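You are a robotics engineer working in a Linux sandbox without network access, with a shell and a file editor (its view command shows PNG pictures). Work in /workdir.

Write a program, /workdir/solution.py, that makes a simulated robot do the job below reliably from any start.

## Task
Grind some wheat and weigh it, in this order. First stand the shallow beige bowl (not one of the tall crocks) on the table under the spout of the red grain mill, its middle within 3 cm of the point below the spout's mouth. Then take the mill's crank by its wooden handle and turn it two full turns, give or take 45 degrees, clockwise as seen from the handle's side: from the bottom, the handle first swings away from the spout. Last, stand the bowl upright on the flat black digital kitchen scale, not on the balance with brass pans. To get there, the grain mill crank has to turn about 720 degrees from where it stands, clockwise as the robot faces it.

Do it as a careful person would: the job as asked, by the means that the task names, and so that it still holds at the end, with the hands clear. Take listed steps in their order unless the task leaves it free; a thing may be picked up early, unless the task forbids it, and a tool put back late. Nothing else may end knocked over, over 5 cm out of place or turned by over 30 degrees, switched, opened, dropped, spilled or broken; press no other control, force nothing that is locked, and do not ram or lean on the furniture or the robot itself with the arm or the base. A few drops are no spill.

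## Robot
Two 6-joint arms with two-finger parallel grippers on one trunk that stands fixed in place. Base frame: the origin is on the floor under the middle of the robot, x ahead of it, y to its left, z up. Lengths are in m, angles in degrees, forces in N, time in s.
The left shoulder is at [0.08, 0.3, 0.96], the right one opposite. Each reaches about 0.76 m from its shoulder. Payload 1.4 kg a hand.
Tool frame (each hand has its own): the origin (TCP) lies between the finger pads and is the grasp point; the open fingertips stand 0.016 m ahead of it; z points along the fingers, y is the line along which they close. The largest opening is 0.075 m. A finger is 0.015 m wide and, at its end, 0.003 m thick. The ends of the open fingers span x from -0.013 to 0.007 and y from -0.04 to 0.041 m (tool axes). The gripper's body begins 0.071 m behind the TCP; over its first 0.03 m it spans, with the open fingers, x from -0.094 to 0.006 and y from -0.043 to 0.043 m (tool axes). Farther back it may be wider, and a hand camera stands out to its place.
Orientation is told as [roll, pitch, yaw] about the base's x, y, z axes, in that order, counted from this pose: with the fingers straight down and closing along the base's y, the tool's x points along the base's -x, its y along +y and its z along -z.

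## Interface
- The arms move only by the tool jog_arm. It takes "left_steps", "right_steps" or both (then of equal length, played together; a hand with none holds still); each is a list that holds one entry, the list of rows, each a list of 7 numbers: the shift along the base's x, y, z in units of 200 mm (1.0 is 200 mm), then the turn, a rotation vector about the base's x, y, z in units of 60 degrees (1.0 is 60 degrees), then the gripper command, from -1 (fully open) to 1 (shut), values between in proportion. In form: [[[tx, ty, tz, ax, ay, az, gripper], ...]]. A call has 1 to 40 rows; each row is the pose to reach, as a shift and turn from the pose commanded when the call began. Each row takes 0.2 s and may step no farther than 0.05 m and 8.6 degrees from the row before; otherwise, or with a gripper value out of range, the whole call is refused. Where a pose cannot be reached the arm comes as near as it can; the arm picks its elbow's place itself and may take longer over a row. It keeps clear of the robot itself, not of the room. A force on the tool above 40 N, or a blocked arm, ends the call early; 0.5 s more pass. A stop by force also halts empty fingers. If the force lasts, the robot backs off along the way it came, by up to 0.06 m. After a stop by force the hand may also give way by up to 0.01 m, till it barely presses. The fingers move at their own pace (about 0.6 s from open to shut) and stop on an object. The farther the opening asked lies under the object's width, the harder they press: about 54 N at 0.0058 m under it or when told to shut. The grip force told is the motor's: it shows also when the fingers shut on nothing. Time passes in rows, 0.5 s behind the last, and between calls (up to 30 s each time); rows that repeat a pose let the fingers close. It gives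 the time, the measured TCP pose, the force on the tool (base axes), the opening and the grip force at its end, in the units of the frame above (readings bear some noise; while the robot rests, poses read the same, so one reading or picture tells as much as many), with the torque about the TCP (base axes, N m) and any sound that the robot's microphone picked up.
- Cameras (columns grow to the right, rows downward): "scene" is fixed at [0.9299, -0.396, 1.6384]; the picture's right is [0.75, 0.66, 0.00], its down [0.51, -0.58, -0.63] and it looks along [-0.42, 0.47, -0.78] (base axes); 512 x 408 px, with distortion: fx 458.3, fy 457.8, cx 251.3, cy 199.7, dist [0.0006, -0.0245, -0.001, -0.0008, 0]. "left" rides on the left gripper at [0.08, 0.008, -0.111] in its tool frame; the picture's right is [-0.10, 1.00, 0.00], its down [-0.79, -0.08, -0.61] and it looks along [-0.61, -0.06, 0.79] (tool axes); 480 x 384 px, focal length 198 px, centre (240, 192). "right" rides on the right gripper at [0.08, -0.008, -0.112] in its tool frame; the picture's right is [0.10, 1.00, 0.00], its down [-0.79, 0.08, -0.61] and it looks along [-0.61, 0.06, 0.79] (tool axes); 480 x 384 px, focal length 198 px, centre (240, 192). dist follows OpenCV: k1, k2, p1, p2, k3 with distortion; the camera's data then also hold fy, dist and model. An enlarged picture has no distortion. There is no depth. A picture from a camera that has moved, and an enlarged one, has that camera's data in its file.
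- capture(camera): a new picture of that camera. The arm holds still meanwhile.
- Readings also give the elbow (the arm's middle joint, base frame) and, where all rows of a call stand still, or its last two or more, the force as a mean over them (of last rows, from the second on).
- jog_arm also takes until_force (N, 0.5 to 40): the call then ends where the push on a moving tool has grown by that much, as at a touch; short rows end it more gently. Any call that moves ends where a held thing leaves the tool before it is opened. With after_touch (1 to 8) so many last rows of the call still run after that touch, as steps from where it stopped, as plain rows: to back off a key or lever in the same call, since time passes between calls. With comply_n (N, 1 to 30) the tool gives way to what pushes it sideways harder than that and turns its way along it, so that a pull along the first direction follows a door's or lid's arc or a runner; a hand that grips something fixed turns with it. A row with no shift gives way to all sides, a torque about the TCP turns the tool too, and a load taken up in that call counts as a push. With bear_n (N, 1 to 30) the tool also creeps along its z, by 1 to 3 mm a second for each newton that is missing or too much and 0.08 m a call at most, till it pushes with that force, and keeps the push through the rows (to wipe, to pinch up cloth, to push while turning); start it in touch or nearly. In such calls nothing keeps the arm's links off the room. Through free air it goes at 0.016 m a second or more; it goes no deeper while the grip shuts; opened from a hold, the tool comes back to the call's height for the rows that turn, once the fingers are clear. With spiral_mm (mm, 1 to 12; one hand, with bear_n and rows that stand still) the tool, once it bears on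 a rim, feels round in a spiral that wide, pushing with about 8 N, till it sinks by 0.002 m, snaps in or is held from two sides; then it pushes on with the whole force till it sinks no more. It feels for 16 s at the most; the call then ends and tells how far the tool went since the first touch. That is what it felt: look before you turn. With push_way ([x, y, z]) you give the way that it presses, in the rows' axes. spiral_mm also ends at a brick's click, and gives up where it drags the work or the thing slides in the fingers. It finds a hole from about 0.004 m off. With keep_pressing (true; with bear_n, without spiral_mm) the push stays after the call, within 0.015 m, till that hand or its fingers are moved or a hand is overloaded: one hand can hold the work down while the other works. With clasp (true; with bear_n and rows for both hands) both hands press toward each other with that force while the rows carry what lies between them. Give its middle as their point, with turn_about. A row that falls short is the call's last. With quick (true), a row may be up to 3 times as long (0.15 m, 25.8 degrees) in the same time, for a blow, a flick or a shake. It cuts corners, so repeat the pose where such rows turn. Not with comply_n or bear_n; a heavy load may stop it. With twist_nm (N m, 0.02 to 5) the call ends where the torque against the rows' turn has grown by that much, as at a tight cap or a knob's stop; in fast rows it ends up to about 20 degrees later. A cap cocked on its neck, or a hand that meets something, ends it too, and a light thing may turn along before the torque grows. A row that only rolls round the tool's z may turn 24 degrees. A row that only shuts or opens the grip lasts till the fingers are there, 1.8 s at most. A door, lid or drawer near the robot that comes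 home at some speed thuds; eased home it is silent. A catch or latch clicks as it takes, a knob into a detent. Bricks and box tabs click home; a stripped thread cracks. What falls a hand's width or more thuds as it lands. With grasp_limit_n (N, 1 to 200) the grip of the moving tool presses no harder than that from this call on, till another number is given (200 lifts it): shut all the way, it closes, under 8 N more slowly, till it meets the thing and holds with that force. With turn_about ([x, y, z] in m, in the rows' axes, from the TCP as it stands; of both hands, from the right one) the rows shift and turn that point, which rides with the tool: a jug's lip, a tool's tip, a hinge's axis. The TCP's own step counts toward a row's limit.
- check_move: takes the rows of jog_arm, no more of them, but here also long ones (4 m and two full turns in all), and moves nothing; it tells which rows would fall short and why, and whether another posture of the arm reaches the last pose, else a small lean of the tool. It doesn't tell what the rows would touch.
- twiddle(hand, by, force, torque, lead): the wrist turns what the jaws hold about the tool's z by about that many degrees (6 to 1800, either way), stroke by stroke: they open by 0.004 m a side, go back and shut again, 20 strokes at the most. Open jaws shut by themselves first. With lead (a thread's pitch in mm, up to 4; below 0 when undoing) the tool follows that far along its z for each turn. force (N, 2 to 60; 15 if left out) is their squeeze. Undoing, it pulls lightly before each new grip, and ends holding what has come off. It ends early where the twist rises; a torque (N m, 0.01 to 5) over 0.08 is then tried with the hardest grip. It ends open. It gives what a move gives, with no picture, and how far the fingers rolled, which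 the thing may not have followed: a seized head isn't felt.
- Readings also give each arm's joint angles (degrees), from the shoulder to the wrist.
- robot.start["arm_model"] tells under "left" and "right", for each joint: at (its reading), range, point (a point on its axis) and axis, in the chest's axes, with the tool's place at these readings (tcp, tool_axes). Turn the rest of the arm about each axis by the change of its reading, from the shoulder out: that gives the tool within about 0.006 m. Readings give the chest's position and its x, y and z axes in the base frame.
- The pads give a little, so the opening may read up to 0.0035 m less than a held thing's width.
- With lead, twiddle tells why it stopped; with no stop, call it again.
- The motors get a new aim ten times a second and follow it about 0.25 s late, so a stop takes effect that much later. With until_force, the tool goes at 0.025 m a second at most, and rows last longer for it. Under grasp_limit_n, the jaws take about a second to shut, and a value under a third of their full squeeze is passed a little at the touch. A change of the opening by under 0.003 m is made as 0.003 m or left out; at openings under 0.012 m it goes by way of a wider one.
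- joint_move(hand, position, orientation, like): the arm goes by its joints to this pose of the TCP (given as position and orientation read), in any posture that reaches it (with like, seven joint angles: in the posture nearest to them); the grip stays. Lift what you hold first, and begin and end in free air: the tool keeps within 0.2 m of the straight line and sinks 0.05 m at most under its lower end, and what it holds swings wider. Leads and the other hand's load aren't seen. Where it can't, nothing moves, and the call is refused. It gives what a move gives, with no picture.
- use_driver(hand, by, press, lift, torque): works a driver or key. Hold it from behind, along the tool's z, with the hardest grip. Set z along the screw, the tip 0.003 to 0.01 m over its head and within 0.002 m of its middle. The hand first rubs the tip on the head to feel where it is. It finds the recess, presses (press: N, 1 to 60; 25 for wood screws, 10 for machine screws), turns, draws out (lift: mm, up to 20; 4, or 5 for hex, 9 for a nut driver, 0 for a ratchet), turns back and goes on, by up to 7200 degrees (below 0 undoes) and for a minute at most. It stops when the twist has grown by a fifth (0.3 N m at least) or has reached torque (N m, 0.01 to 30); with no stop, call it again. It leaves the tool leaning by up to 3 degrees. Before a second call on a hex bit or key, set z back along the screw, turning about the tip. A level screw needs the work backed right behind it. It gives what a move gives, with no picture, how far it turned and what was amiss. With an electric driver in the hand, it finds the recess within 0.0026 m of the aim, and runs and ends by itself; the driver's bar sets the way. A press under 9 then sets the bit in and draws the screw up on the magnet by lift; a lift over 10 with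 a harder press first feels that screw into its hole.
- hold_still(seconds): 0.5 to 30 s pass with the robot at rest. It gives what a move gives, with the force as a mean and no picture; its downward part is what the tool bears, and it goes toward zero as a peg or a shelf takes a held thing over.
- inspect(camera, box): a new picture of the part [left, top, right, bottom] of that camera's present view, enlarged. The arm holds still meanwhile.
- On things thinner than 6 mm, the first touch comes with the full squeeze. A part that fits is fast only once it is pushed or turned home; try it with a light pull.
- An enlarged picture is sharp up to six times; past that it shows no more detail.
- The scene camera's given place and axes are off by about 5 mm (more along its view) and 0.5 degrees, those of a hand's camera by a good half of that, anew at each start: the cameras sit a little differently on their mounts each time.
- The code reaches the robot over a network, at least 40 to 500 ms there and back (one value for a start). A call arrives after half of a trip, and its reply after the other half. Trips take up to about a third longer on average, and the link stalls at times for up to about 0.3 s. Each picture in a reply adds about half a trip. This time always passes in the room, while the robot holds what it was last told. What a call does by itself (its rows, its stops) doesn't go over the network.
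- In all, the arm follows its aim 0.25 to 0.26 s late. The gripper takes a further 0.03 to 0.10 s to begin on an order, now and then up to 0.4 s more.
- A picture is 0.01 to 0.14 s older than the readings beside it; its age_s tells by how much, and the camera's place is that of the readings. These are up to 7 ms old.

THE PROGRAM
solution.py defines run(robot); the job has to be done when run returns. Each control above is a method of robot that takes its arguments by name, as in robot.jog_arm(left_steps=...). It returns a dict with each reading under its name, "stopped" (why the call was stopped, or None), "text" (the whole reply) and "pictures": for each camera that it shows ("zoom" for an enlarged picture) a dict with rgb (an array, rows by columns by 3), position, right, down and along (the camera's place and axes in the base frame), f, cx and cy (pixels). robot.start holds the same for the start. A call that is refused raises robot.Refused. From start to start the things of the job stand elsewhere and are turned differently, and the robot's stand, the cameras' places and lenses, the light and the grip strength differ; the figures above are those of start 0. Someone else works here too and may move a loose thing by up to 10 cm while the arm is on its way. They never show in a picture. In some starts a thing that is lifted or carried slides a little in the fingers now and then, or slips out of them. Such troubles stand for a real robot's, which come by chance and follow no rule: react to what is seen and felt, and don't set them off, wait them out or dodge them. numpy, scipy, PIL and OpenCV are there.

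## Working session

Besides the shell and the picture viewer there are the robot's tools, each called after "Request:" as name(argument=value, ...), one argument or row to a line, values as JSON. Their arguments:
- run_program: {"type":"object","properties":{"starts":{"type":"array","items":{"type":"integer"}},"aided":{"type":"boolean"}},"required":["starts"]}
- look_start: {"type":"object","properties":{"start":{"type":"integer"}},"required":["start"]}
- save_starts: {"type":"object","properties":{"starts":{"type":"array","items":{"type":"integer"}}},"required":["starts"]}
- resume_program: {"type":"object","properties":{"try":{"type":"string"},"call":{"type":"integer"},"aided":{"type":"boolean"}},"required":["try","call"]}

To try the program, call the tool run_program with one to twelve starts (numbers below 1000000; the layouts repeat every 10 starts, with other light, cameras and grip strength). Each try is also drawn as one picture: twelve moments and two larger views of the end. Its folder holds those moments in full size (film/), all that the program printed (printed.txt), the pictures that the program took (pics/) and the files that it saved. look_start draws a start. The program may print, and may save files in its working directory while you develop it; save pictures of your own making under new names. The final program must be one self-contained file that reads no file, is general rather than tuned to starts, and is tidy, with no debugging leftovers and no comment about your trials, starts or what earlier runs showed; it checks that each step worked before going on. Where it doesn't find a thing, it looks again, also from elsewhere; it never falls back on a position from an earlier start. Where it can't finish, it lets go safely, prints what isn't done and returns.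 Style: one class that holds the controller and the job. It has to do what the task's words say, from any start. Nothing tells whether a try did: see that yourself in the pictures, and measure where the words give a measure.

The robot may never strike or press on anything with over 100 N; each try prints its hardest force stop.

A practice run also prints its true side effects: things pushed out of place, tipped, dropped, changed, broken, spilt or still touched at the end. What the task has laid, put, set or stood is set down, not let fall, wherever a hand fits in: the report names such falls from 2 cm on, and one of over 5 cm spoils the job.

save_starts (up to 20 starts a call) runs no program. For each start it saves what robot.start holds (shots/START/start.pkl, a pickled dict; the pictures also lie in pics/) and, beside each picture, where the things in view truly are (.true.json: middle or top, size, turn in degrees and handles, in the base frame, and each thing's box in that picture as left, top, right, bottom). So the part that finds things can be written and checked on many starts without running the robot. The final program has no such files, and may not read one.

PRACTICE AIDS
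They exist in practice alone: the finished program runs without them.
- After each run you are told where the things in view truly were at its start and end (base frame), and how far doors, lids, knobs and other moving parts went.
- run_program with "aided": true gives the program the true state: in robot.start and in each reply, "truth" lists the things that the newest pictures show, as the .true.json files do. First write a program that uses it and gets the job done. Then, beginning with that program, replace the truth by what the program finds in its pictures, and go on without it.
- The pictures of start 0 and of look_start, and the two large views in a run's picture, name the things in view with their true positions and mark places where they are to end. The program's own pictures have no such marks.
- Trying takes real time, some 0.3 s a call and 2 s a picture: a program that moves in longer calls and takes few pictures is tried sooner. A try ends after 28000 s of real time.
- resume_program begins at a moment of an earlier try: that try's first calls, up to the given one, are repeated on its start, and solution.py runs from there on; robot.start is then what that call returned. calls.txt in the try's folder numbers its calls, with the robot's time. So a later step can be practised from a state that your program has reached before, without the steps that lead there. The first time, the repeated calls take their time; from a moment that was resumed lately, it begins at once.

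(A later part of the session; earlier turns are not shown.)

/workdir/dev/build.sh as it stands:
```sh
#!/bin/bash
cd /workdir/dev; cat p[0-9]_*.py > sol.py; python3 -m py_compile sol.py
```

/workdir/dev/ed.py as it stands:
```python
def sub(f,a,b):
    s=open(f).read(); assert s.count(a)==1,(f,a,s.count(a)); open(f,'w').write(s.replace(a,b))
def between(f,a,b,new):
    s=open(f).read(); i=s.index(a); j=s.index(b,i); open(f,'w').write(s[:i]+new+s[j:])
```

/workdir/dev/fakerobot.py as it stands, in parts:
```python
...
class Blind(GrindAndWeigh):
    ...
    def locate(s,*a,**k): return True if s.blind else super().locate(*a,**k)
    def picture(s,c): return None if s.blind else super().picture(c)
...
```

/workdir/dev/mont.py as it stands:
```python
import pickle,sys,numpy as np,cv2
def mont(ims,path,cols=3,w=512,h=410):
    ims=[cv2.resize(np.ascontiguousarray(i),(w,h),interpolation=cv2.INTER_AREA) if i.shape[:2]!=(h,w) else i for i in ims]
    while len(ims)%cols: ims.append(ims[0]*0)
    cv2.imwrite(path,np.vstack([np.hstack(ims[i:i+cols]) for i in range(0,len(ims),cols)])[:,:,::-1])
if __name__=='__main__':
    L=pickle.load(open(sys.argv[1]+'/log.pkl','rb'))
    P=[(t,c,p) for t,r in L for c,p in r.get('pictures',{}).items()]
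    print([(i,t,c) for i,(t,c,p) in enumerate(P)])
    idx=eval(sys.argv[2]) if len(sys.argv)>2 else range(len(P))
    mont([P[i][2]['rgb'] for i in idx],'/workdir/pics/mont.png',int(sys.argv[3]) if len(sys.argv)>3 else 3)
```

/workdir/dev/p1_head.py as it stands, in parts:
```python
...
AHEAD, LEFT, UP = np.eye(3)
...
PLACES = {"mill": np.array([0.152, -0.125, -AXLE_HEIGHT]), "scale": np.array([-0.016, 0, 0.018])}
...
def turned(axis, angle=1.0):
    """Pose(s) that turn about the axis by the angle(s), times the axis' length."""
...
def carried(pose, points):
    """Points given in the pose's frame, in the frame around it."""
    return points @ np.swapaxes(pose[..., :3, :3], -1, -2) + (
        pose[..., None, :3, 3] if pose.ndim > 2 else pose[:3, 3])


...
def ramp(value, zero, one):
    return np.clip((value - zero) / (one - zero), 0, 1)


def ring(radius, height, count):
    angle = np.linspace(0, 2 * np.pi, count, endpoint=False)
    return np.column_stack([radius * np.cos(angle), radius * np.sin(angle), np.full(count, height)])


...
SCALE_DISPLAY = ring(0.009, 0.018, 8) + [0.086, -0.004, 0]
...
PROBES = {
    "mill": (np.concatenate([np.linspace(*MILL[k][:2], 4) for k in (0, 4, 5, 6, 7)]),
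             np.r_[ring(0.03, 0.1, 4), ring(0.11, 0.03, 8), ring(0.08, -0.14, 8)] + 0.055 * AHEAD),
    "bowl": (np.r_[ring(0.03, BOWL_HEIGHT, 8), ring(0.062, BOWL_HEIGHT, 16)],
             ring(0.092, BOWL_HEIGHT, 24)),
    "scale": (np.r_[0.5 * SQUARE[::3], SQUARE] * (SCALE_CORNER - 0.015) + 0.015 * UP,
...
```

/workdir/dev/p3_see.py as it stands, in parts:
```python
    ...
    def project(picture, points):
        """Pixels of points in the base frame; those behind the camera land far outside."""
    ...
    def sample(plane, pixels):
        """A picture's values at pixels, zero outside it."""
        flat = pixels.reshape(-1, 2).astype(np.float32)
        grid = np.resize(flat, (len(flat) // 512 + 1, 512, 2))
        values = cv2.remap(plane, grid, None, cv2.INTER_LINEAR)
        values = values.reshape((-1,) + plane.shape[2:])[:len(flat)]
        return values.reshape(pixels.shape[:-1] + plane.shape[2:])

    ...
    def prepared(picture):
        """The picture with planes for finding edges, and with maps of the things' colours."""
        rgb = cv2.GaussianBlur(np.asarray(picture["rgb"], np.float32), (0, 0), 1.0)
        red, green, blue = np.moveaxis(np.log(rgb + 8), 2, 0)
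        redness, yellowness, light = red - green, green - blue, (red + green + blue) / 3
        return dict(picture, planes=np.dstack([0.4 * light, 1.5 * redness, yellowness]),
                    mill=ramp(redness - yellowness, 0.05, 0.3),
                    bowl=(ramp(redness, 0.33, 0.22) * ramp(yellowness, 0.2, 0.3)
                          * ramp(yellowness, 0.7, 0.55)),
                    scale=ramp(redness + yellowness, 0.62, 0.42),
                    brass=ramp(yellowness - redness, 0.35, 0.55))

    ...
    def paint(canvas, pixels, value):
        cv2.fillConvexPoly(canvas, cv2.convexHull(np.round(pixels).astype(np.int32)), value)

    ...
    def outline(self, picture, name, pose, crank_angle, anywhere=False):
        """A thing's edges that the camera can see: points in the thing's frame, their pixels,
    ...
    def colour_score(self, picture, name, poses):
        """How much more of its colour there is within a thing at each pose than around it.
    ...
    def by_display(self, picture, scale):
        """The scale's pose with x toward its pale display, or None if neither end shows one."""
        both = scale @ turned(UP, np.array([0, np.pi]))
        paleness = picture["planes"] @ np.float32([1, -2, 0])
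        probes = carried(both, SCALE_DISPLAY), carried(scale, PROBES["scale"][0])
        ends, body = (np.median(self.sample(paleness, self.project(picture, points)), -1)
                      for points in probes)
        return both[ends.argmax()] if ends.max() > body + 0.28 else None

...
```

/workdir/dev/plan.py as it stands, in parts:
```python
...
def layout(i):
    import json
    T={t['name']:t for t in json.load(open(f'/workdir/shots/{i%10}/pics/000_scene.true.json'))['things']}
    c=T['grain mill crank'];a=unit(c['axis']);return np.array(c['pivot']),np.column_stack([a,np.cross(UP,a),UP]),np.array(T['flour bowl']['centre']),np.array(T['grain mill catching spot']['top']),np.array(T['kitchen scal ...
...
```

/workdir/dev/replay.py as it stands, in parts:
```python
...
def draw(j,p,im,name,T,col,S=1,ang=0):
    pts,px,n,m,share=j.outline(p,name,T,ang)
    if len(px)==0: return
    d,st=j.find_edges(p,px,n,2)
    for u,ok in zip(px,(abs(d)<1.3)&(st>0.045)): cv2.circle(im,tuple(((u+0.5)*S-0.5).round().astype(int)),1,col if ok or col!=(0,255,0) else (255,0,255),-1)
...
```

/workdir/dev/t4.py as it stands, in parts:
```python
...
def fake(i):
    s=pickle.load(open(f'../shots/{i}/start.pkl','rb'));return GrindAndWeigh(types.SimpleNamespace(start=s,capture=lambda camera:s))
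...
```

```bash
cd /workdir/dev; sed -n 830,1220p sol.py
```

```text
        return self.truly(hand, self.read_pose(hand))

    def settle(self, hand, pose, within=0.004):
        """Aim past a true pose by as much as the soft joints fall short of it. False if
        the hand stays far off, or if something holds the empty hand aside."""
        for attempt in range(4):
            miss = difference(self.read_pose(hand), self.as_read(hand, pose))
            far = max(np.linalg.norm(miss[:3]), 0.1 * np.linalg.norm(miss[3:]))
            strain = np.linalg.norm(difference(self.read_pose(hand), self.aim[hand])[:2])
            if far > 0.035 or self.opening[hand] > 0 and strain > 0.018:
                return False
            if far < within or attempt == 3:
                return far < 0.012
            self.lead[hand] = self.lead[hand] + 0.8 * miss
            if not self.move(hand, [pose]):
                return False

    def relax(self, hand):
        """Aim at where the hand is, so that it pushes on nothing."""
        self.lead[hand] = np.zeros(6)
        self.play(hand, [self.read_pose(hand)])

    def grip(self, hand, opening):
        self.opening[hand] = opening
        self.play(hand, [self.aim[hand]])

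    def travel(self, hand, joints):
        """Take the empty hand through free air to a posture."""
        way = self.route(hand, joints)
        self.lead[hand] = np.zeros(6)
        return way is not None and self.play(hand, self.forward(hand, way[1:])[0], pace=0.03)

    def go(self, hand, pose, opening):
        """Take the empty hand to a true pose, with the other one out of the way."""
        self.park(OTHER[hand])
        if self.opening[hand] != opening:
            self.grip(hand, opening)
        return self.travel(hand, self.inverse(hand, self.as_read(hand, pose))[0])

    def park(self, hand):
        """Fold the arm up at its own side, where it hides least from the scene camera."""
        if hand in self.parked:
            return
        centres, radii = self.balls(hand, PARKING, WIDE_OPEN)
        costs = 0.2 * PARKING[:, 0] - 30 * np.minimum((self.room(centres) - radii).min(1), 0.06)
        if "mill" in self.things:
            places = [self.place("mill")] + [pose[:3, 3] for pose in self.things.values()]
            points = np.concatenate([place + ring(0.09, 0.02, 8) for place in places])
            eye = self.robot.start["pictures"]["scene"]["position"]
            costs += [5 * shadowed(points, eye, balls, radii + 0.02).mean() for balls in centres]
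        if any(self.travel(hand, joints) for joints in PARKING[np.argsort(costs)[:3]]):
            self.parked.add(hand)

    # ------------------------------------------------------------------ finding the things

    def spot(self, picture, name):
        """Look for a thing where it last was, then anywhere, and for a bowl that lies aslant."""
        return (name in self.things and self.locate(picture, name, self.things[name])
                or self.locate(picture, name)
                or name == "bowl" and self.locate(picture, name, tilt=12 * DEG))

    def find(self, *names):
        """Find things with the scene camera, again with the arms folded, then with the hands'."""
        missing = list(names)
        views = [("scene", None)] * 2 + [(hand, joints) for joints in LOOKOUTS for hand in SIDES]
        for index, (camera, joints) in enumerate(views):
            for hand in SIDES if index else ():
                if hand != camera:
                    self.park(hand)
            if joints is not None and not self.travel(camera, joints):
                continue
            picture = self.picture(camera)
            missing = [name for name in missing if not self.spot(picture, name)]
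            if not missing:
                return
        raise RuntimeError("the " + missing[0] + " is nowhere to be seen")

    def stays(self, name, within=0.02):
        """False if the scene camera shows that a loose thing is no longer where it was."""
        before = self.things[name]
        if self.spot(self.picture("scene"), name):
            if np.linalg.norm(difference(before, self.things[name])[:3]) > within:
                return False
        self.things[name] = before
        return True

    # ------------------------------------------------------------------ the bowl

    def bowl_way(self, end):
        """Poses of the bowl from where it is to a place, high enough to pass over the scale."""
        places = np.linspace(self.things["bowl"][:3, 3], end, 24)
        places[:, 2] = TABLE_HEIGHT + CARRYING_HEIGHT
        return np.r_[[self.things["bowl"]], shifted(places), [shifted(end)]]

    def pinch_ease(self, hand, bowl, tipping=0.0):
        """The ease of the pinches of a standing bowl up to some tipping, with coming and going."""
        poses = bowl @ PINCHES[TIPPINGS <= tipping]
        ease = np.minimum(*(self.ease(hand, near, PINCH_OPENING, ["bowl"])
                            for near in (poses, poses @ OFF_THE_RIM)))
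        return np.minimum(ease, ease * TIPPING_EASE[:len(ease)])

    def needed_tipping(self):
        """The tipping of the easiest pinch of the bowl where it stands."""
        eases = [self.pinch_ease(hand, self.things["bowl"], np.inf) for hand in SIDES]
        return TIPPINGS[np.max(eases, 0).argmax()]

    def plan_carry(self, hand, way, tipping=0.0, held=None):
        """The least ease on a way, and the best pinch at each of its poses, after a held one."""
        count = np.count_nonzero(TIPPINGS <= tipping)
        ease = self.ease(hand, way[:, None] @ PINCHES_ALOFT[:count], 0.01, ["bowl"])
        ease = np.minimum(ease, ease * TIPPING_EASE[:count])
        upright = self.pinch_ease(hand, way[-1])
        ease[-1] = np.r_[upright, np.full(count - len(upright), -1)]
        if held is None:
            ease[0] = self.pinch_ease(hand, way[0], tipping)
        whim = self.random.uniform(0.88, 1, PINCH_GRID[1])[STYLES[:count]]
        costs = np.exp(-6 * ease * whim)
        total, choices = 8 * costs[-1], []
        for index in reversed(range(len(way) - 1)):
            changes = 1 if index in (0, len(way) - 2) else len(PINCH_CHANGES)
            swivelling = 0.004 * PINCH_CHANGES[:changes, 2:] ** 2
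            options = total[NEXT_PINCHES[:changes, :count]] + swivelling
            choices.insert(0, NEXT_PINCHES[options.argmin(0), np.arange(count)])
            total = options.min(0) + costs[index] * (8 if index == 0 else 1)
        pinches = [total.argmin() if held is None else held]
        for choice in choices:
            pinches.append(choice[pinches[-1]])
        return ease[np.arange(len(way)), pinches].min(), pinches

    def stopover(self, end):
        """A free place on the table for changing the pinch or the hand on the way to the end."""
        def easiest(bowl, tipping=0.0):
            eases = np.array([self.pinch_ease(hand, bowl, tipping) for hand in SIDES])
            return eases.reshape((len(SIDES), -1) + PINCH_GRID[1:]).max((1, 3))

        start = self.things["bowl"]
        here, there = easiest(start, self.needed_tipping()), easiest(shifted(end))
        grid = np.mgrid[0.09:0.4:0.04, -0.32:-0.04:0.04, -AXLE_HEIGHT:0].reshape(3, -1).T
        places = carried(self.things["mill"], grid)
        gaps = self.room(places[:, None] + BOWL_SURFACE[::6], ["bowl", "table"])
        places = places[gaps.min(1) > 0.02]
        if len(places) == 0:
            return end
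        costs = [sum(np.exp(-6 * np.minimum(between, ease).max()) for ease in (here, there))
                 for between in map(easiest, shifted(places))]
        return places[np.argmin(costs + 0.1 * cdist(places, [start[:3, 3], end]).sum(1))]

    def face_bowl(self, hand, pose):
        """Go to a pose near the bowl and take the hand's bearings. False if the bowl has moved."""
        if not self.go(hand, pose, PINCH_OPENING) or not self.stays("bowl"):
            return False
        if self.correct(hand, "bowl"):
            return self.settle(hand, pose, 0.006)
        self.spot(self.picture(hand), "bowl")
        return False

    def holds_bowl(self, hand):
        return 0.001 < self.reading[hand + "_grip_width"] < 0.016

    def pinch(self, hand, pose, tipping):
        """Go in to a pose on the rim and shut the fingers. True if they hold the bowl's wall.

        A flat hand has little room to either side of the wall, so it takes a second look."""
        near = pose @ shifted(0.45 * OFF_THE_RIM[:3, 3])
        if tipping > 20 * DEG and self.move(hand, [near], pace=0.01) and self.settle(hand, near):
            self.correct(hand, "bowl", doubt=0.25)
        if self.move(hand, [pose], pace=0.01) and self.settle(hand, pose):
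            self.grip(hand, 0)
        return self.holds_bowl(hand)

    def hover(self, hand, poses):
        """Lift the bowl and carry it through the poses. False if that was stopped or it is lost."""
        self.lead[hand][2] = max(self.lead[hand][2], DROOP)
        for part in np.split(poses, [1, len(poses) // 2]):
            if not self.move(hand, part, pace=0.01) or not self.holds_bowl(hand):
                return False
            self.settle(hand, part[-1])
        return self.holds_bowl(hand)

    def set_down(self, hand):
        """Lower the carried bowl till it stands, and take the load off the arm."""
        floor = self.floor_below(self.things["bowl"][:3, 3])
        descent = self.whereabouts(hand)[2, 3] - floor - PINCH_HEIGHT
        self.play(hand, [shifted(-descent * UP) @ self.read_pose(hand)], pace=0.005)
        self.relax(hand)

    def deliver(self, hand, way, pinches, goal):
        """Carry the held bowl along the way and stand it at the end. Before letting go, make up
        for any slide in the fingers. Follow a scale that has moved, or else take the bowl back."""
        slide = np.eye(4)
        for _ in range(4):
            poses = way @ PINCHES_ALOFT[pinches] @ slide
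            if not self.hover(hand, poses[1:-1]):
                apart = (poses - self.whereabouts(hand))[:, :3, 3]
                self.things["bowl"] = way[np.linalg.norm(apart, axis=1).argmin()]
                break
            self.things["bowl"] = way[-2]
            moved = goal == "scale" and not self.stays("scale")
            if not moved:
                self.set_down(hand)
                self.things["bowl"] = way[-1]
                if (goal is None or not self.holds_bowl(hand)
                        or not self.locate(self.picture("scene"), "bowl", way[-1])
                        or self.bowl_stands(goal, 0.7)):
                    return
            pinch = self.things["bowl"] @ PINCHES[pinches[-1]]
            slide = np.linalg.inv(pinch) @ self.whereabouts(hand)
            onward = self.bowl_way(self.place(goal))
            ease, following = self.plan_carry(hand, onward, held=pinches[-1])
            if ease > 0.1:
                way, pinches = onward, following
            elif moved:
                way, pinches, goal = way[::-1], pinches[::-1], None
            else:
                return
        if self.holds_bowl(hand):
            self.set_down(hand)

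    def carry_bowl(self, hand, way, pinches, goal):
        """Pinch the bowl's wall, take the bowl along the way and let go."""
        first = way[0] @ PINCHES[pinches[0]]
        if self.face_bowl(hand, first @ OFF_THE_RIM):
            if self.pinch(hand, first, TIPPINGS[pinches[0]]):
                self.deliver(hand, way, pinches, goal)
            self.grip(hand, PINCH_OPENING)
            self.move(hand, [self.whereabouts(hand) @ OFF_THE_RIM], pace=0.01)

    def place(self, goal):
        """The place below the mill's spout, or the middle of the scale's pan."""
        return carried(self.things[goal], PLACES[goal])

    def bowl_stands(self, goal, leniency):
        bowl = self.things["bowl"]
        miss = np.linalg.norm(bowl[:3, 3] - self.place(goal))
        return miss < leniency * TOLERANCES[goal] and bowl[2, 2] > np.cos(DEG)

    def best_carry(self, end):
        """The ease of carrying the bowl to a place with the better hand, and how to do it."""
        way, tipping = self.bowl_way(end), self.needed_tipping()
        (ease, pinches), hand = max((self.plan_carry(hand, way, tipping), hand) for hand in SIDES)
        return ease, (hand, way, pinches)

    def bring_bowl(self, goal):
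        """Stand the bowl at the goal, again till it is seen there with the hands away."""
        relays = 0
        for attempt in range(12):
            self.find("bowl", "scale")
            if self.bowl_stands(goal, 1 + 0.07 * attempt):
                return
            ease, carry = self.best_carry(self.place(goal))
            heading = goal
            if ease < (0.25 if relays < 2 else 0.05):
                relayed, relay = self.best_carry(self.stopover(self.place(goal)))
                if relayed > max(1.4 * ease, 0):
                    ease, carry, heading, relays = relayed, relay, None, relays + 1
            if ease <= 0:
                raise RuntimeError("the bowl is out of reach")
            self.carry_bowl(*carry, heading)
            for hand in SIDES:
                self.park(hand)
        raise RuntimeError("the bowl could not be stood in its place")

    # ------------------------------------------------------------------ the crank

    def plan_stroke(self, last_hand):
        """The next stroke's hand, grip and end angle, such that the rest can be done as well.

        The handle is fast on the crank, and a wrist can't follow it for a whole turn.
        Let go near the level, the crank would sink by its own weight."""
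        grid = 10 * DEG
        poses = self.holding(HANDLE_GRIPS, np.arange(36)[:, None] * grid)
        held = np.array([self.ease(hand, poses, 0.026, ["crank"]) for hand in SIDES])
        free = np.min([[self.ease(hand, near, WIDE_OPEN, ["crank"]) for hand in SIDES]
                       for near in (poses, poses @ BACKED_OFF)], 0)
        dislike = [self.disliked_grips[hand] + 0.1 * (hand != last_hand) for hand in SIDES]
        final = round(FULL_TURNS / grid)
        now = min(round(self.crank_angle / grid), final - 1)
        stops = list(range(now + 1, final + 1))
        costs, strokes = {final: 0}, {}
        for start in reversed([now] + stops[:-1]):
            costs[start] = np.inf
            for end in (k for k in stops if start < k <= start + 22):
                ease = np.minimum(held[:, np.arange(start, end + 2) % 36].min(1),
                                  np.minimum(free[:, start % 36], free[:, end % 36]))
                ease -= dislike
                side, grip = np.unravel_index(ease.argmax(), ease.shape)
                sinking = ramp(abs(np.sin(end * grid)), 0.75, 0.94)
                cost = costs[end] + 1 + 30 * np.exp(-7 * ease.max()) + 12 * sinking ** 2
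                if cost < costs[start]:
                    costs[start] = cost
                    strokes[start] = list(SIDES)[side], HANDLE_GRIPS[grip], end * grid
        return strokes[now]

    def felt_angle(self, hand, near):
        """The crank's angle by the place of the hand that holds it."""
        _, y, z = local(self.things["mill"], carried(self.whereabouts(hand), HANDLE_IN_HAND))
        return near + (np.arctan2(y, -z) - near + np.pi) % (2 * np.pi) - np.pi

    def holding(self, grip, angle):
        """The hand's pose(s) with this grip of the handle when the crank is at the angle(s)."""
        return self.things["mill"] @ turned(AHEAD, angle) @ grip

    def wind(self, hand, grip, end):
        """Lead the handle round till the crank is felt to be at an angle, or doesn't follow."""
        aimed, turning = self.crank_angle, True
        while turning and self.crank_angle < end - 3 * DEG and aimed < end + 25 * DEG:
            if aimed < end:
                target = min(end, aimed + 140 * DEG)
            else:
                target = aimed + end - self.crank_angle
            angles = np.linspace(aimed, target, int((target - aimed) / (6 * DEG)) + 2)
            turning = self.move(hand, self.holding(grip, angles[1:]))
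            aimed, self.crank_angle = target, self.felt_angle(hand, (aimed + target) / 2)
            turning &= self.holds_handle(hand) and aimed - self.crank_angle < 30 * DEG

    def holds_handle(self, hand):
        return 0.017 < self.reading[hand + "_grip_width"] < 0.034

    def stroke(self, hand, grip, end):
        """Take the handle, turn the crank on to an angle, let go and look where it stands."""
        start = self.holding(grip, self.crank_angle)
        self.move(hand, [start @ BACKED_OFF])
        self.settle(hand, start @ BACKED_OFF, 0.006)
        if self.move(hand, [start], pace=0.012) and self.settle(hand, start):
            self.grip(hand, 0)
            if self.holds_handle(hand):
                self.wind(hand, grip, end)
                self.relax(hand)
            self.grip(hand, WIDE_OPEN)
        self.move(hand, [self.whereabouts(hand) @ BACKED_OFF], pace=0.012)
        self.correct(hand, "mill")

    def grind(self):
        """Turn the crank twice round, stroke by stroke, with the bowl under the spout."""
        hand = "left"
        for _ in range(30):
            before = self.crank_angle
            if before > FULL_TURNS - 15 * DEG:
                return
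            hand, grip, end = self.plan_stroke(hand)
            arrived = self.go(hand, self.holding(grip, before) @ BACKED_OFF, WIDE_OPEN)
            if not self.stays("bowl", 0.008):
                self.bring_bowl("mill")
                continue
            if arrived and self.correct(hand, "mill") and abs(self.crank_angle - before) < 12 * DEG:
                self.stroke(hand, grip, end)
            if self.crank_angle < (before + end) / 2:
                alike = np.einsum("gij,ij->g", HANDLE_GRIPS[:, :3, :3], grip[:3, :3]) > 2.7
                self.disliked_grips[hand] += 0.2 * alike
        raise RuntimeError("the crank could not be turned all the way")

    # ------------------------------------------------------------------ the job

    def look_around(self):
        self.find("mill")
        self.find("bowl", "scale")
        scale = local(self.things["mill"], carried(self.things["scale"], SCALE_SURFACE))
        self.beyond_scale = [((0.08, -3, -2), (2, scale[:, 1].min() - 0.04, -0.04))]

    def withdraw(self):
        """Let go of whatever is held and take both hands away."""
        for hand in SIDES:
            if self.opening[hand] < PINCH_OPENING:
                if self.holds_bowl(hand):
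                    self.set_down(hand)
                self.grip(hand, PINCH_OPENING)
                self.move(hand, [self.whereabouts(hand) @ BACKED_OFF], pace=0.01)
            self.park(hand)

    def work(self):
        steps = [("finding the mill, the bowl and the scale", self.look_around),
                 ("standing the bowl under the spout", lambda: self.bring_bowl("mill")),
                 ("turning the crank twice", self.grind),
                 ("standing the bowl on the scale", lambda: self.bring_bowl("scale"))]
        for index, (_, step) in enumerate(steps):
            try:
                step()
            except (RuntimeError, self.robot.Refused) as trouble:
                left_over = "; ".join(name for name, _ in steps[index:])
                print(f"Stopped: {trouble}. Not done: {left_over}.")
                self.withdraw()
                return
        print("The wheat is ground and the bowl stands on the scale.")


def run(robot):
    GrindAndWeigh(robot).work()
```

```bash
cd /workdir/dev; for f in t4.py t27.py t28.py t30.py t31.py; do echo "## $f"; cat $f; done
```

```text
## t4.py
import sys,time,pickle,types
from sol import *
from plan import layout
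from multiprocessing import Pool
_fit,_loc=GrindAndWeigh.fit,GrindAndWeigh.locate
def fit(s,*a,**k):
    r=_fit(s,*a,**k);s.last_match=max(getattr(s,'last_match',0),r[0]);return r
def loc(s,*a,**k):
    s.last_match=s.last_dz=0;return _loc(s,*a,**k)
GrindAndWeigh.fit,GrindAndWeigh.locate=fit,loc
def fake(i):
    s=pickle.load(open(f'../shots/{i}/start.pkl','rb'));return GrindAndWeigh(types.SimpleNamespace(start=s,capture=lambda camera:s))
def one(i):
    j=fake(i)
    piv,M,b,spot,pan=layout(i);out=[];t=time.time();e0=np.zeros(3)
    for n,X,loc in(('mill',piv,0*UP),('bowl',b-[0,0,.031],0*UP),('scale',pan,PLACES['scale'])):
        if (n=="mill" or "mill" in j.things) and j.locate(j.picture('scene'),n):
            T=j.things[n];e=(carried(T,loc)-X)*1000;yaw=np.degrees(np.arctan2(*(M.T@T[:3,0])[1::-1]))
            out.append([j.last_match,*(e-e0)[:2],yaw*(n!='bowl'),j.last_dz*1000])
            if n=='mill': e0=e
        else: out.append([0,99,99,99,0])
    return np.array(out),time.time()-t
if __name__=='__main__':
    idx=eval(sys.argv[1]);res=Pool(2).map(one,idx);A=np.array([r[0] for r in res]);np.set_printoptions(suppress=True,linewidth=200)
    print('time',np.mean([r[1] for r in res]));print('median',np.median(A,0).round(2).tolist());print('median abs',np.median(abs(A),0).round(2).tolist());print('p90',np.percentile(abs(A),90,axis=0).round(2).tolist())
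    for i,a in zip(idx,A):
        if a[:,0].min()<0.75 or abs(a[0,1:3]).max()>25 or abs(a[1:,1:3]).max()>10 or abs(a[:,3]).max()>3: print(i,a.round(2).tolist())
## t27.py
from replay import *
import t4
for run,k in [('016_start56',8),('016_start56',10),('016_start56',12),('016_start56',14),('016_start56',16),('016_start56',18),('016_start53',8),('016_start53',10),('016_start55',8),('016_start51',-1),('016_start55',-1)]:
    j,p,e=at(run,k);j.things.update(e.get('found',{}) if 'scale' not in e.get('found',{}) else {n:v for n,v in e['found'].items() if n!='scale'})
    true=log(run)[1]['found']['scale']
    G=j.guesses(p,'scale');ok=j.locate(p,'scale')
    print(run,k,e['camera'],ok,(j.things['scale'][:3,3]-true[:3,3])*1e3 if ok else '', round(j.last_match,2) if ok else '',[(round(np.linalg.norm(g[:3,3]-true[:3,3])*1e3),round(np.degrees(np.arccos(min(1,abs(g[:3,0]@true[:3,0]))))),round(float(j.colour_score(p,'scale',g)),2)) for g in G],'true score',round(float(j.colour_score(p,'scale',true)),2))
## t28.py
from t4 import *
from replay import draw
from mont import mont
ims=[]
for i in eval(sys.argv[1]):
    j=fake(i);p=j.picture('scene');j.locate(p,'mill');p=j.picture('scene');j.locate(p,'bowl');ok=j.locate(p,'scale')
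    im=cv2.resize(p['rgb'],None,fx=2,fy=2,interpolation=cv2.INTER_CUBIC)
    if ok: draw(j,p,im,'scale',j.things['scale'],(0,255,0),2)
    cv2.putText(im,str(i),(5,35),0,1.2,(255,255,255),2);ims.append(im)
mont(ims,'../pics/mont.png',3,640,512)
## t30.py
from t4 import *
# would anything else pass for the scale if the true one were hidden?
def two(i):
    j=fake(i);p=j.picture('scene');j.locate(p,'mill');p=j.picture('scene');j.locate(p,'bowl')
    piv,M,b,spot,pan=layout(i);px=j.project(p,pan+ring(.16,0,20)+j.things['mill'][:3,3]-piv)
    j.paint(p['scale'],px,0)
    if j.locate(p,'scale'):
        e=np.linalg.norm(carried(j.things['scale'],PLACES['scale'])-pan)
        if e>.04: print(i,'false',local(j.things['mill'],j.things['scale'][:3,3]).round(2),round(j.last_match,2),round(float(j.colour_score(p,'scale',j.things['scale'])),2),'share',round(j.outline(p,'scale',j.things['scale'],0)[4],2),flush=True)
if __name__=='__main__': Pool(2).map(two,range(80))
## t31.py
from t4 import *
np.set_printoptions(suppress=True,linewidth=200,precision=2)
for i in (7,69):
    j=fake(i);p=j.picture('scene');j.locate(p,'mill');p=j.picture('scene');j.locate(p,'bowl')
    piv,M,b,spot,pan=layout(i)
    spread = np.array([0.02, 0.02, 0.015, .5*DEG, .5*DEG, 10 * DEG, 2 * DEG])
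    for g in j.guesses(p,'scale'):
        m,st=j.fit(p,'scale',g,spread);T=stepped(g,st)
        print(i,'guess',(g[:3,3]-pan)*1e3,round(np.degrees(np.arctan2(*(M.T@g[:3,0])[1::-1]))),'fit',round(m,2),(T[:3,3]-pan)*1e3,round(np.degrees(np.arctan2(*(M.T@T[:3,0])[1::-1]))),j.by_display(p,T) is not None,round(float(j.colour_score(p,'scale',T)),2))
```

```bash
cd /workdir/dev; export OMP_NUM_THREADS=1; cat > t32.py <<'E'
from t4 import *
from mont import mont
ims=[]
for i in eval(sys.argv[1]):
    j=fake(i);p=j.picture('scene')
    ims.append(p['rgb']);ims.append(np.uint8(np.dstack([p['scale']*255]*3)))
mont(ims,'../pics/mont.png',2,640,512)
E
python3 t32.py '[7,69]'; cat > t33.py <<'E'
from t4 import *
np.set_printoptions(suppress=True,linewidth=200,precision=2)
R=[]
for i in range(80):
    j=fake(i);p=j.picture('scene')
    piv,M,b,spot,pan=layout(i)
    px=j.project(p,pan+ring(.04,0,20));L=np.median(j.sample(p['planes'],px)[:,0])/.4
    tb=np.median(p['planes'][...,0])/.4
    rim=np.median(j.sample(p['planes'],j.project(p,pan+np.array([[-.07,0,0],[0,.072,0],[0,-.072,0]])@M.T))[:,0])/.4
    R.append([np.exp(L)-8,np.exp(rim)-8,np.exp(tb)-8,*((pan-piv)@M)[:2]])
R=np.array(R);print(np.percentile(R,[0,10,50,90,100],axis=0))
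E
python3 t33.py
```

```text
[[ 23.45  18.45  58.01   0.09  -0.43]
 [ 31.56  32.74  69.51   0.1   -0.43]
 [ 45.95  48.2   78.51   0.14  -0.43]
 [ 58.36  63.84  90.36   0.24  -0.37]
 [ 70.22  92.79 102.79   0.24  -0.36]]
```

View /workdir/pics/mont.png

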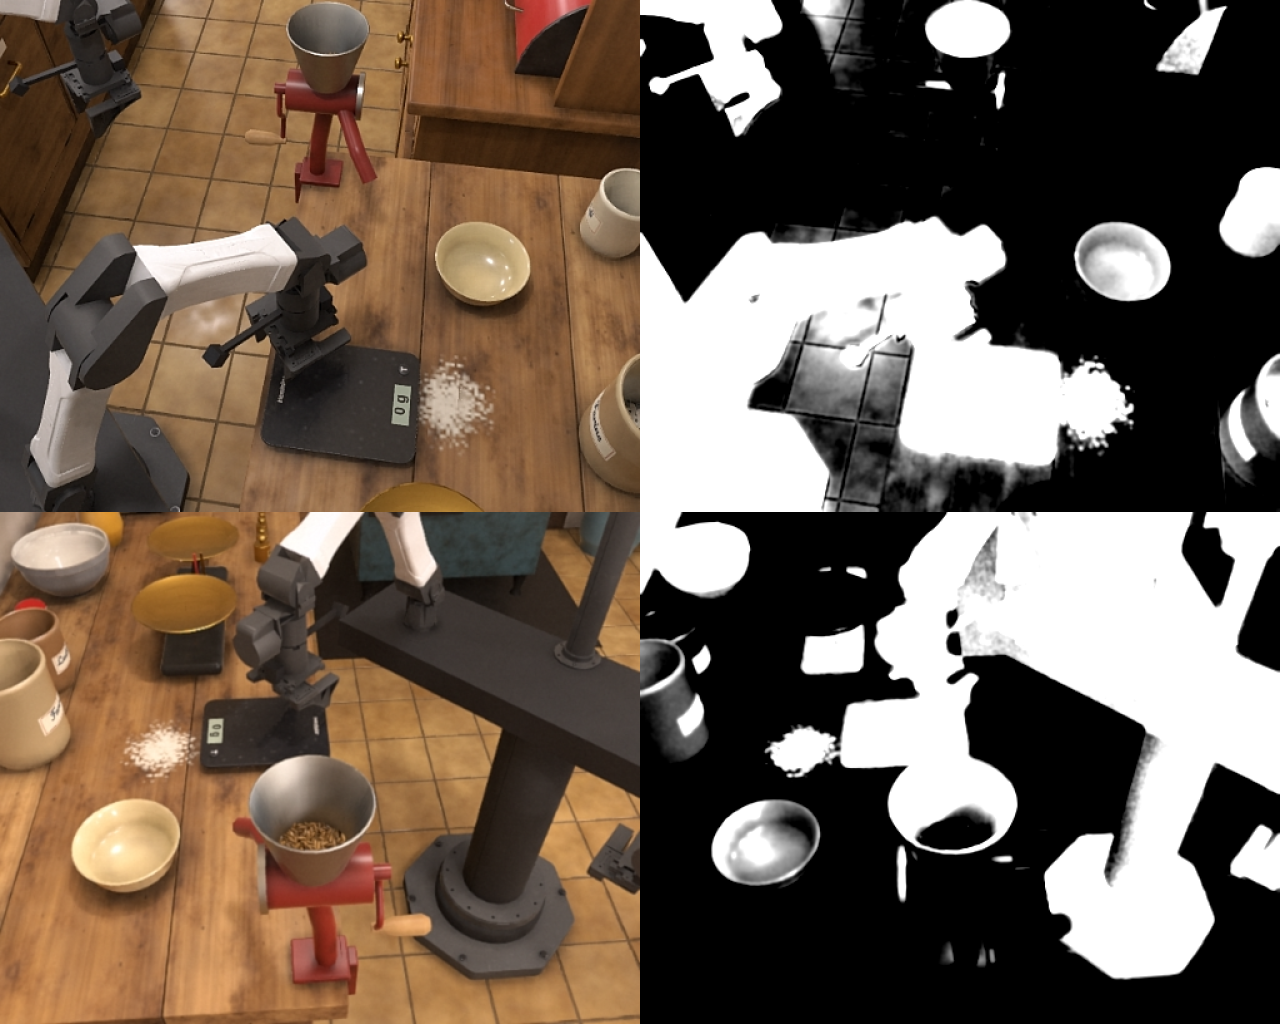

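```bash
cd /workdir/dev; export OMP_NUM_THREADS=1; python3 - <<'E'
from ed import *
sub('p3_see.py','scale=ramp(redness + yellowness, 0.62, 0.42),','scale=ramp(redness + yellowness, 0.62, 0.42) * ramp(light, 5.0, 4.65),')
E
./build.sh; time python3 t4.py 'range(80)'; python3 t27.py; python3 t30.py
```

```text
time 1.3075499206781387
median [[0.9, 1.45, -1.26, -0.12, 0.0], [0.96, -2.51, 1.67, 0.0, 0.0], [0.97, -0.04, 0.61, 0.13, 0.0]]
median abs [[0.9, 4.99, 3.9, 0.31, 0.0], [0.96, 2.52, 2.48, 0.0, 0.0], [0.97, 2.44, 2.67, 0.28, 0.0]]
p90 [[0.93, 11.03, 11.75, 0.84, 0.0], [0.99, 5.24, 5.41, 0.0, 0.0], [0.99, 6.24, 5.47, 0.63, 0.0]]
25 [[0.91, 6.27, 4.65, 0.84, 0.0], [0.98, 0.45, 3.82, 0.0, 0.0], [0.98, 12.28, 11.33, 0.19, 0.0]]
016_start56 8 scene True [ 0.322 -2.857  0.   ] 0.9 [(239, 16, 0.57), (10, 4, 0.56), (269, 6, 0.55), (697, 74, 0.52), (693, 44, 0.52)] true score 0.47
016_start56 10 scene True [ 0.165 -3.212  0.   ] 0.92 [(239, 16, 0.56), (269, 6, 0.54), (10, 4, 0.54), (697, 74, 0.52), (674, 24, 0.52)] true score 0.46
016_start56 12 scene True [3.535 1.417 0.   ] 0.82 [(10, 4, 0.53), (697, 74, 0.52), (684, 24, 0.51), (693, 44, 0.51), (670, 14, 0.49)] true score 0.43
016_start56 14 left False   [(333, 84, 0.51), (323, 84, 0.51), (320, 76, 0.5), (314, 76, 0.49), (362, 16, 0.49)] true score 0.03
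016_start56 16 scene True [3.385 1.146 0.   ] 0.76 [(697, 74, 0.52), (684, 24, 0.51), (10, 4, 0.51), (693, 44, 0.51), (670, 14, 0.49)] true score 0.41
016_start56 18 left False   [(40, 6, 0.61), (48, 24, 0.54), (57, 26, 0.52), (45, 74, 0.52), (49, 26, 0.51)] true score 0.13
016_start53 8 scene True [-3.014 -9.822  0.   ] 0.93 [(6, 5, 0.8), (6, 15, 0.7), (24, 25, 0.68), (51, 5, 0.66), (26, 5, 0.64)] true score 0.7
016_start53 10 scene True [-0.867  1.928  0.   ] 0.97 [(6, 5, 0.83), (6, 15, 0.75), (40, 5, 0.66), (16, 25, 0.66), (42, 85, 0.64)] true score 0.73
016_start55 8 scene True [ 0.014 -0.243  0.   ] 0.96 [(8, 5, 0.89), (12, 15, 0.75), (17, 35, 0.68), (17, 45, 0.68), (8, 25, 0.68)] true score 0.8
016_start51 -1 scene True [ 6.786 -0.28   0.   ] 0.83 [(14, 0, 0.73), (16, 10, 0.6), (45, 90, 0.58), (54, 10, 0.58), (38, 90, 0.57)] true score 0.61
016_start55 -1 scene True [ 0.105 -0.168  0.   ] 0.97 [(9, 5, 0.76), (9, 15, 0.64), (33, 85, 0.59), (33, 85, 0.58), (25, 45, 0.56)] true score 0.68
11 false [ 0.28 -0.72 -0.2 ] 0.77 0.33 share 0.48
31 false [ 0.28 -0.71 -0.2 ] 0.81 0.29 share 0.48
real	0m52.689s
user	1m43.055s
sys	0m0.744s
```

```bash
cd /workdir/dev; export OMP_NUM_THREADS=1; cat > t34.py <<'E'
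from t4 import *
from replay import draw
from mont import mont
def two(i):
    j=fake(i);p=j.picture('scene');j.locate(p,'mill');p=j.picture('scene');j.locate(p,'bowl');j.locate(p,'scale')
    T=j.things['scale']
    def st(T): return [round(float(j.colour_score(p,'scale',T)),2), round(float(j.sample(p['brass'],j.project(p,carried(T,PROBES['scale'][0]))).mean()),2), round(j.outline(p,'scale',T,0)[4],2)]
    a=st(T)
    piv,M,b,spot,pan=layout(i);px=j.project(p,pan+ring(.16,0,20)+j.things['mill'][:3,3]-piv)
    j.paint(p['scale'],px,0)
    if j.locate(p,'scale') and np.linalg.norm(carried(j.things['scale'],PLACES['scale'])-pan)>.04:
        print(i,'false',st(j.things['scale']))
        im=cv2.resize(p['rgb'],None,fx=2,fy=2,interpolation=cv2.INTER_CUBIC);draw(j,p,im,'scale',j.things['scale'],(0,255,0),2);return a,im
    return a,None
if __name__=='__main__':
    R=Pool(2).map(two,range(80));A=np.array([r[0] for r in R]);print(np.percentile(A,[0,5,50,95,100],axis=0))
    ims=[r[1] for r in R if r[1] is not None]
    if ims: mont(ims,'../pics/mont.png',2,800,640)
E
python3 t34.py
```

```text
31 false [0.29, 0.0, np.float64(0.48)]
11 false [0.33, 0.01, np.float64(0.48)]
[[0.55  0.    0.63 ]
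 [0.6   0.    0.709]
 [0.83  0.    0.965]
 [0.95  0.    1.   ]
 [0.96  0.13  1.   ]]
```

View /workdir/pics/mont.png

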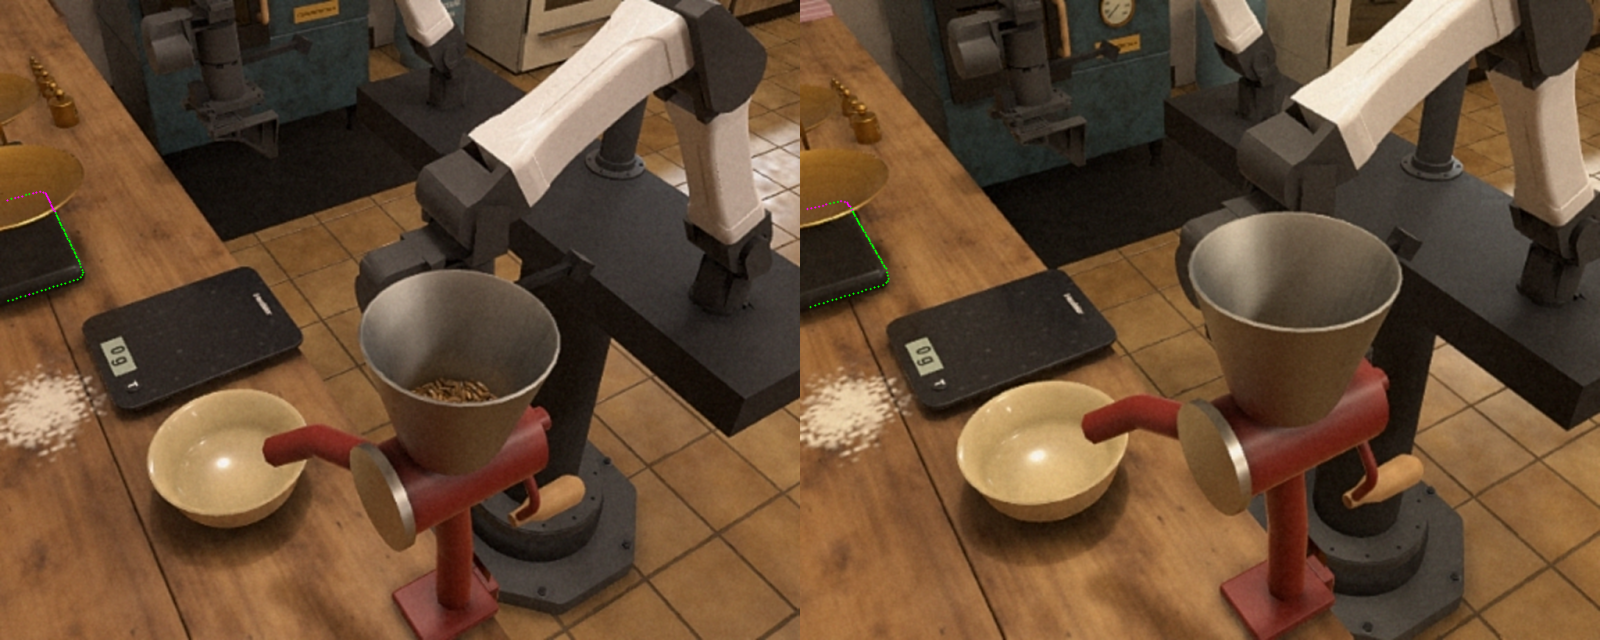

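```bash
cd /workdir/dev; export OMP_NUM_THREADS=1; python3 - <<'E'
from ed import *
sub('p3_see.py','ends, body = (np.median(self.sample(paleness, self.project(picture, points)), -1)','ends, body = (np.quantile(self.sample(paleness, self.project(picture, points)), 0.7, -1)')
E
./build.sh; python3 t4.py 'range(80)'; python3 t27.py | cut -c1-70; python3 t30.py; cat > t35.py <<'E'
from t4 import *
def two(i):
    j=fake(i);p=j.picture('scene');j.locate(p,'mill');p=j.picture('scene');j.locate(p,'bowl');j.locate(p,'scale')
    scale=j.things['scale'];both = scale @ turned(UP, np.array([0, np.pi]))
    paleness = p["planes"] @ np.float32([1, -2, 0])
    probes = carried(both, SCALE_DISPLAY), carried(scale, PROBES["scale"][0])
    e,b=(np.quantile(j.sample(paleness, j.project(p, q)),.7, -1) for q in probes)
    return e-b
if __name__=='__main__':
    A=np.array(Pool(2).map(two,range(80)));print(np.percentile(A,[0,5,50,95,100],axis=0).round(2))
E
python3 t35.py
```

```text
time 1.3478462487459182
median [[0.9, 1.45, -1.26, -0.12, 0.0], [0.96, -2.51, 1.67, 0.0, 0.0], [0.97, -0.04, 0.61, 0.13, 0.0]]
median abs [[0.9, 4.99, 3.9, 0.31, 0.0], [0.96, 2.52, 2.48, 0.0, 0.0], [0.97, 2.44, 2.67, 0.28, 0.0]]
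p90 [[0.93, 11.03, 11.75, 0.84, 0.0], [0.99, 5.24, 5.41, 0.0, 0.0], [0.99, 6.24, 5.47, 0.63, 0.0]]
25 [[0.91, 6.27, 4.65, 0.84, 0.0], [0.98, 0.45, 3.82, 0.0, 0.0], [0.98, 12.28, 11.33, 0.19, 0.0]]
016_start56 8 scene True [ 0.322 -2.857  0.   ] 0.9 [(239, 16, 0.57), 
016_start56 10 scene True [ 0.165 -3.212  0.   ] 0.92 [(239, 16, 0.56)
016_start56 12 scene True [3.535 1.417 0.   ] 0.82 [(10, 4, 0.53), (69
016_start56 14 left False   [(333, 84, 0.51), (323, 84, 0.51), (320, 7
016_start56 16 scene True [3.385 1.146 0.   ] 0.76 [(697, 74, 0.52), (
016_start56 18 left False   [(40, 6, 0.61), (48, 24, 0.54), (57, 26, 0
016_start53 8 scene True [-3.014 -9.822  0.   ] 0.93 [(6, 5, 0.8), (6,
016_start53 10 scene True [-0.867  1.928  0.   ] 0.97 [(6, 5, 0.83), (
016_start55 8 scene True [ 0.014 -0.243  0.   ] 0.96 [(8, 5, 0.89), (1
016_start51 -1 scene True [ 6.786 -0.28   0.   ] 0.83 [(14, 0, 0.73), 
016_start55 -1 scene True [ 0.105 -0.168  0.   ] 0.97 [(9, 5, 0.76), (
[[ 0.43 -0.9 ]
 [ 0.48 -0.28]
 [ 0.63  0.21]
 [ 0.76  0.36]
 [ 0.82  0.43]]
```

```bash
cd /workdir/dev; export OMP_NUM_THREADS=1; python3 - <<'E'
from ed import *
between('p3_see.py','        probes = carried(both, SCALE_DISPLAY)','    def locate(self','''        ends, body = (self.sample(paleness, self.project(picture, points)) for points in
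                      (carried(both, SCALE_DISPLAY), carried(scale, PROBES["scale"][0])))
        contrast = np.median(ends, 1) - np.quantile(body, 0.7)
        return both[contrast.argmax()] if contrast.max() > 0.25 else None

''')
E
./build.sh; grep -n -A12 'def by_display' sol.py; sed -i 's/e,b=(np.quantile(j.sample(paleness, j.project(p, q)),.7, -1) for q in probes)/e,b=(np.quantile(j.sample(paleness, j.project(p, q)),k, -1) for q,k in zip(probes,(.5,.7)))/' t35.py; python3 t35.py; python3 t4.py 'range(80)'; python3 t27.py | cut -c1-70; python3 t30.py
```

```text
596:    def by_display(self, picture, scale):
597-        """The scale's pose with x toward its pale display, or None if neither end shows one."""
598-        both = scale @ turned(UP, np.array([0, np.pi]))
599-        paleness = picture["planes"] @ np.float32([1, -2, 0])
600-        ends, body = (self.sample(paleness, self.project(picture, points)) for points in
601-                      (carried(both, SCALE_DISPLAY), carried(scale, PROBES["scale"][0])))
602-        contrast = np.median(ends, 1) - np.quantile(body, 0.7)
603-        return both[contrast.argmax()] if contrast.max() > 0.25 else None
604-
605-    def locate(self, picture, name, near=None, tilt=0.5 * DEG):
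606-        """Look for a thing in the picture, near a pose or anywhere, and note where it is."""
607-        tilt, needed = (max(tilt, 3 * DEG), 0.8) if "hand" in picture else (tilt, 0.7)
608-        spread = np.array([0.02, 0.02, 0.015, tilt, tilt, 10 * DEG, 2 * DEG])
[[ 0.41 -1.45]
 [ 0.45 -0.32]
 [ 0.59  0.08]
 [ 0.72  0.24]
 [ 0.77  0.32]]
time 1.235537949204445
median [[0.9, 1.45, -1.26, -0.12, 0.0], [0.96, -2.51, 1.67, 0.0, 0.0], [0.97, -0.04, 0.61, 0.13, 0.0]]
median abs [[0.9, 4.99, 3.9, 0.31, 0.0], [0.96, 2.52, 2.48, 0.0, 0.0], [0.97, 2.44, 2.67, 0.28, 0.0]]
p90 [[0.93, 11.03, 11.75, 0.84, 0.0], [0.99, 5.24, 5.41, 0.0, 0.0], [0.99, 6.24, 5.47, 0.63, 0.0]]
25 [[0.91, 6.27, 4.65, 0.84, 0.0], [0.98, 0.45, 3.82, 0.0, 0.0], [0.98, 12.28, 11.33, 0.19, 0.0]]
016_start56 8 scene True [ 0.322 -2.857  0.   ] 0.9 [(239, 16, 0.57), 
016_start56 10 scene True [ 0.165 -3.212  0.   ] 0.92 [(239, 16, 0.56)
016_start56 12 scene False   [(10, 4, 0.53), (697, 74, 0.52), (684, 24
016_start56 14 left False   [(333, 84, 0.51), (323, 84, 0.51), (320, 7
016_start56 16 scene False   [(697, 74, 0.52), (684, 24, 0.51), (10, 4
016_start56 18 left False   [(40, 6, 0.61), (48, 24, 0.54), (57, 26, 0
016_start53 8 scene True [-3.014 -9.822  0.   ] 0.93 [(6, 5, 0.8), (6,
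016_start53 10 scene True [-0.867  1.928  0.   ] 0.97 [(6, 5, 0.83), (
016_start55 8 scene True [ 0.014 -0.243  0.   ] 0.96 [(8, 5, 0.89), (1
016_start51 -1 scene True [ 6.786 -0.28   0.   ] 0.83 [(14, 0, 0.73), 
016_start55 -1 scene True [ 0.105 -0.168  0.   ] 0.97 [(9, 5, 0.76), (
```

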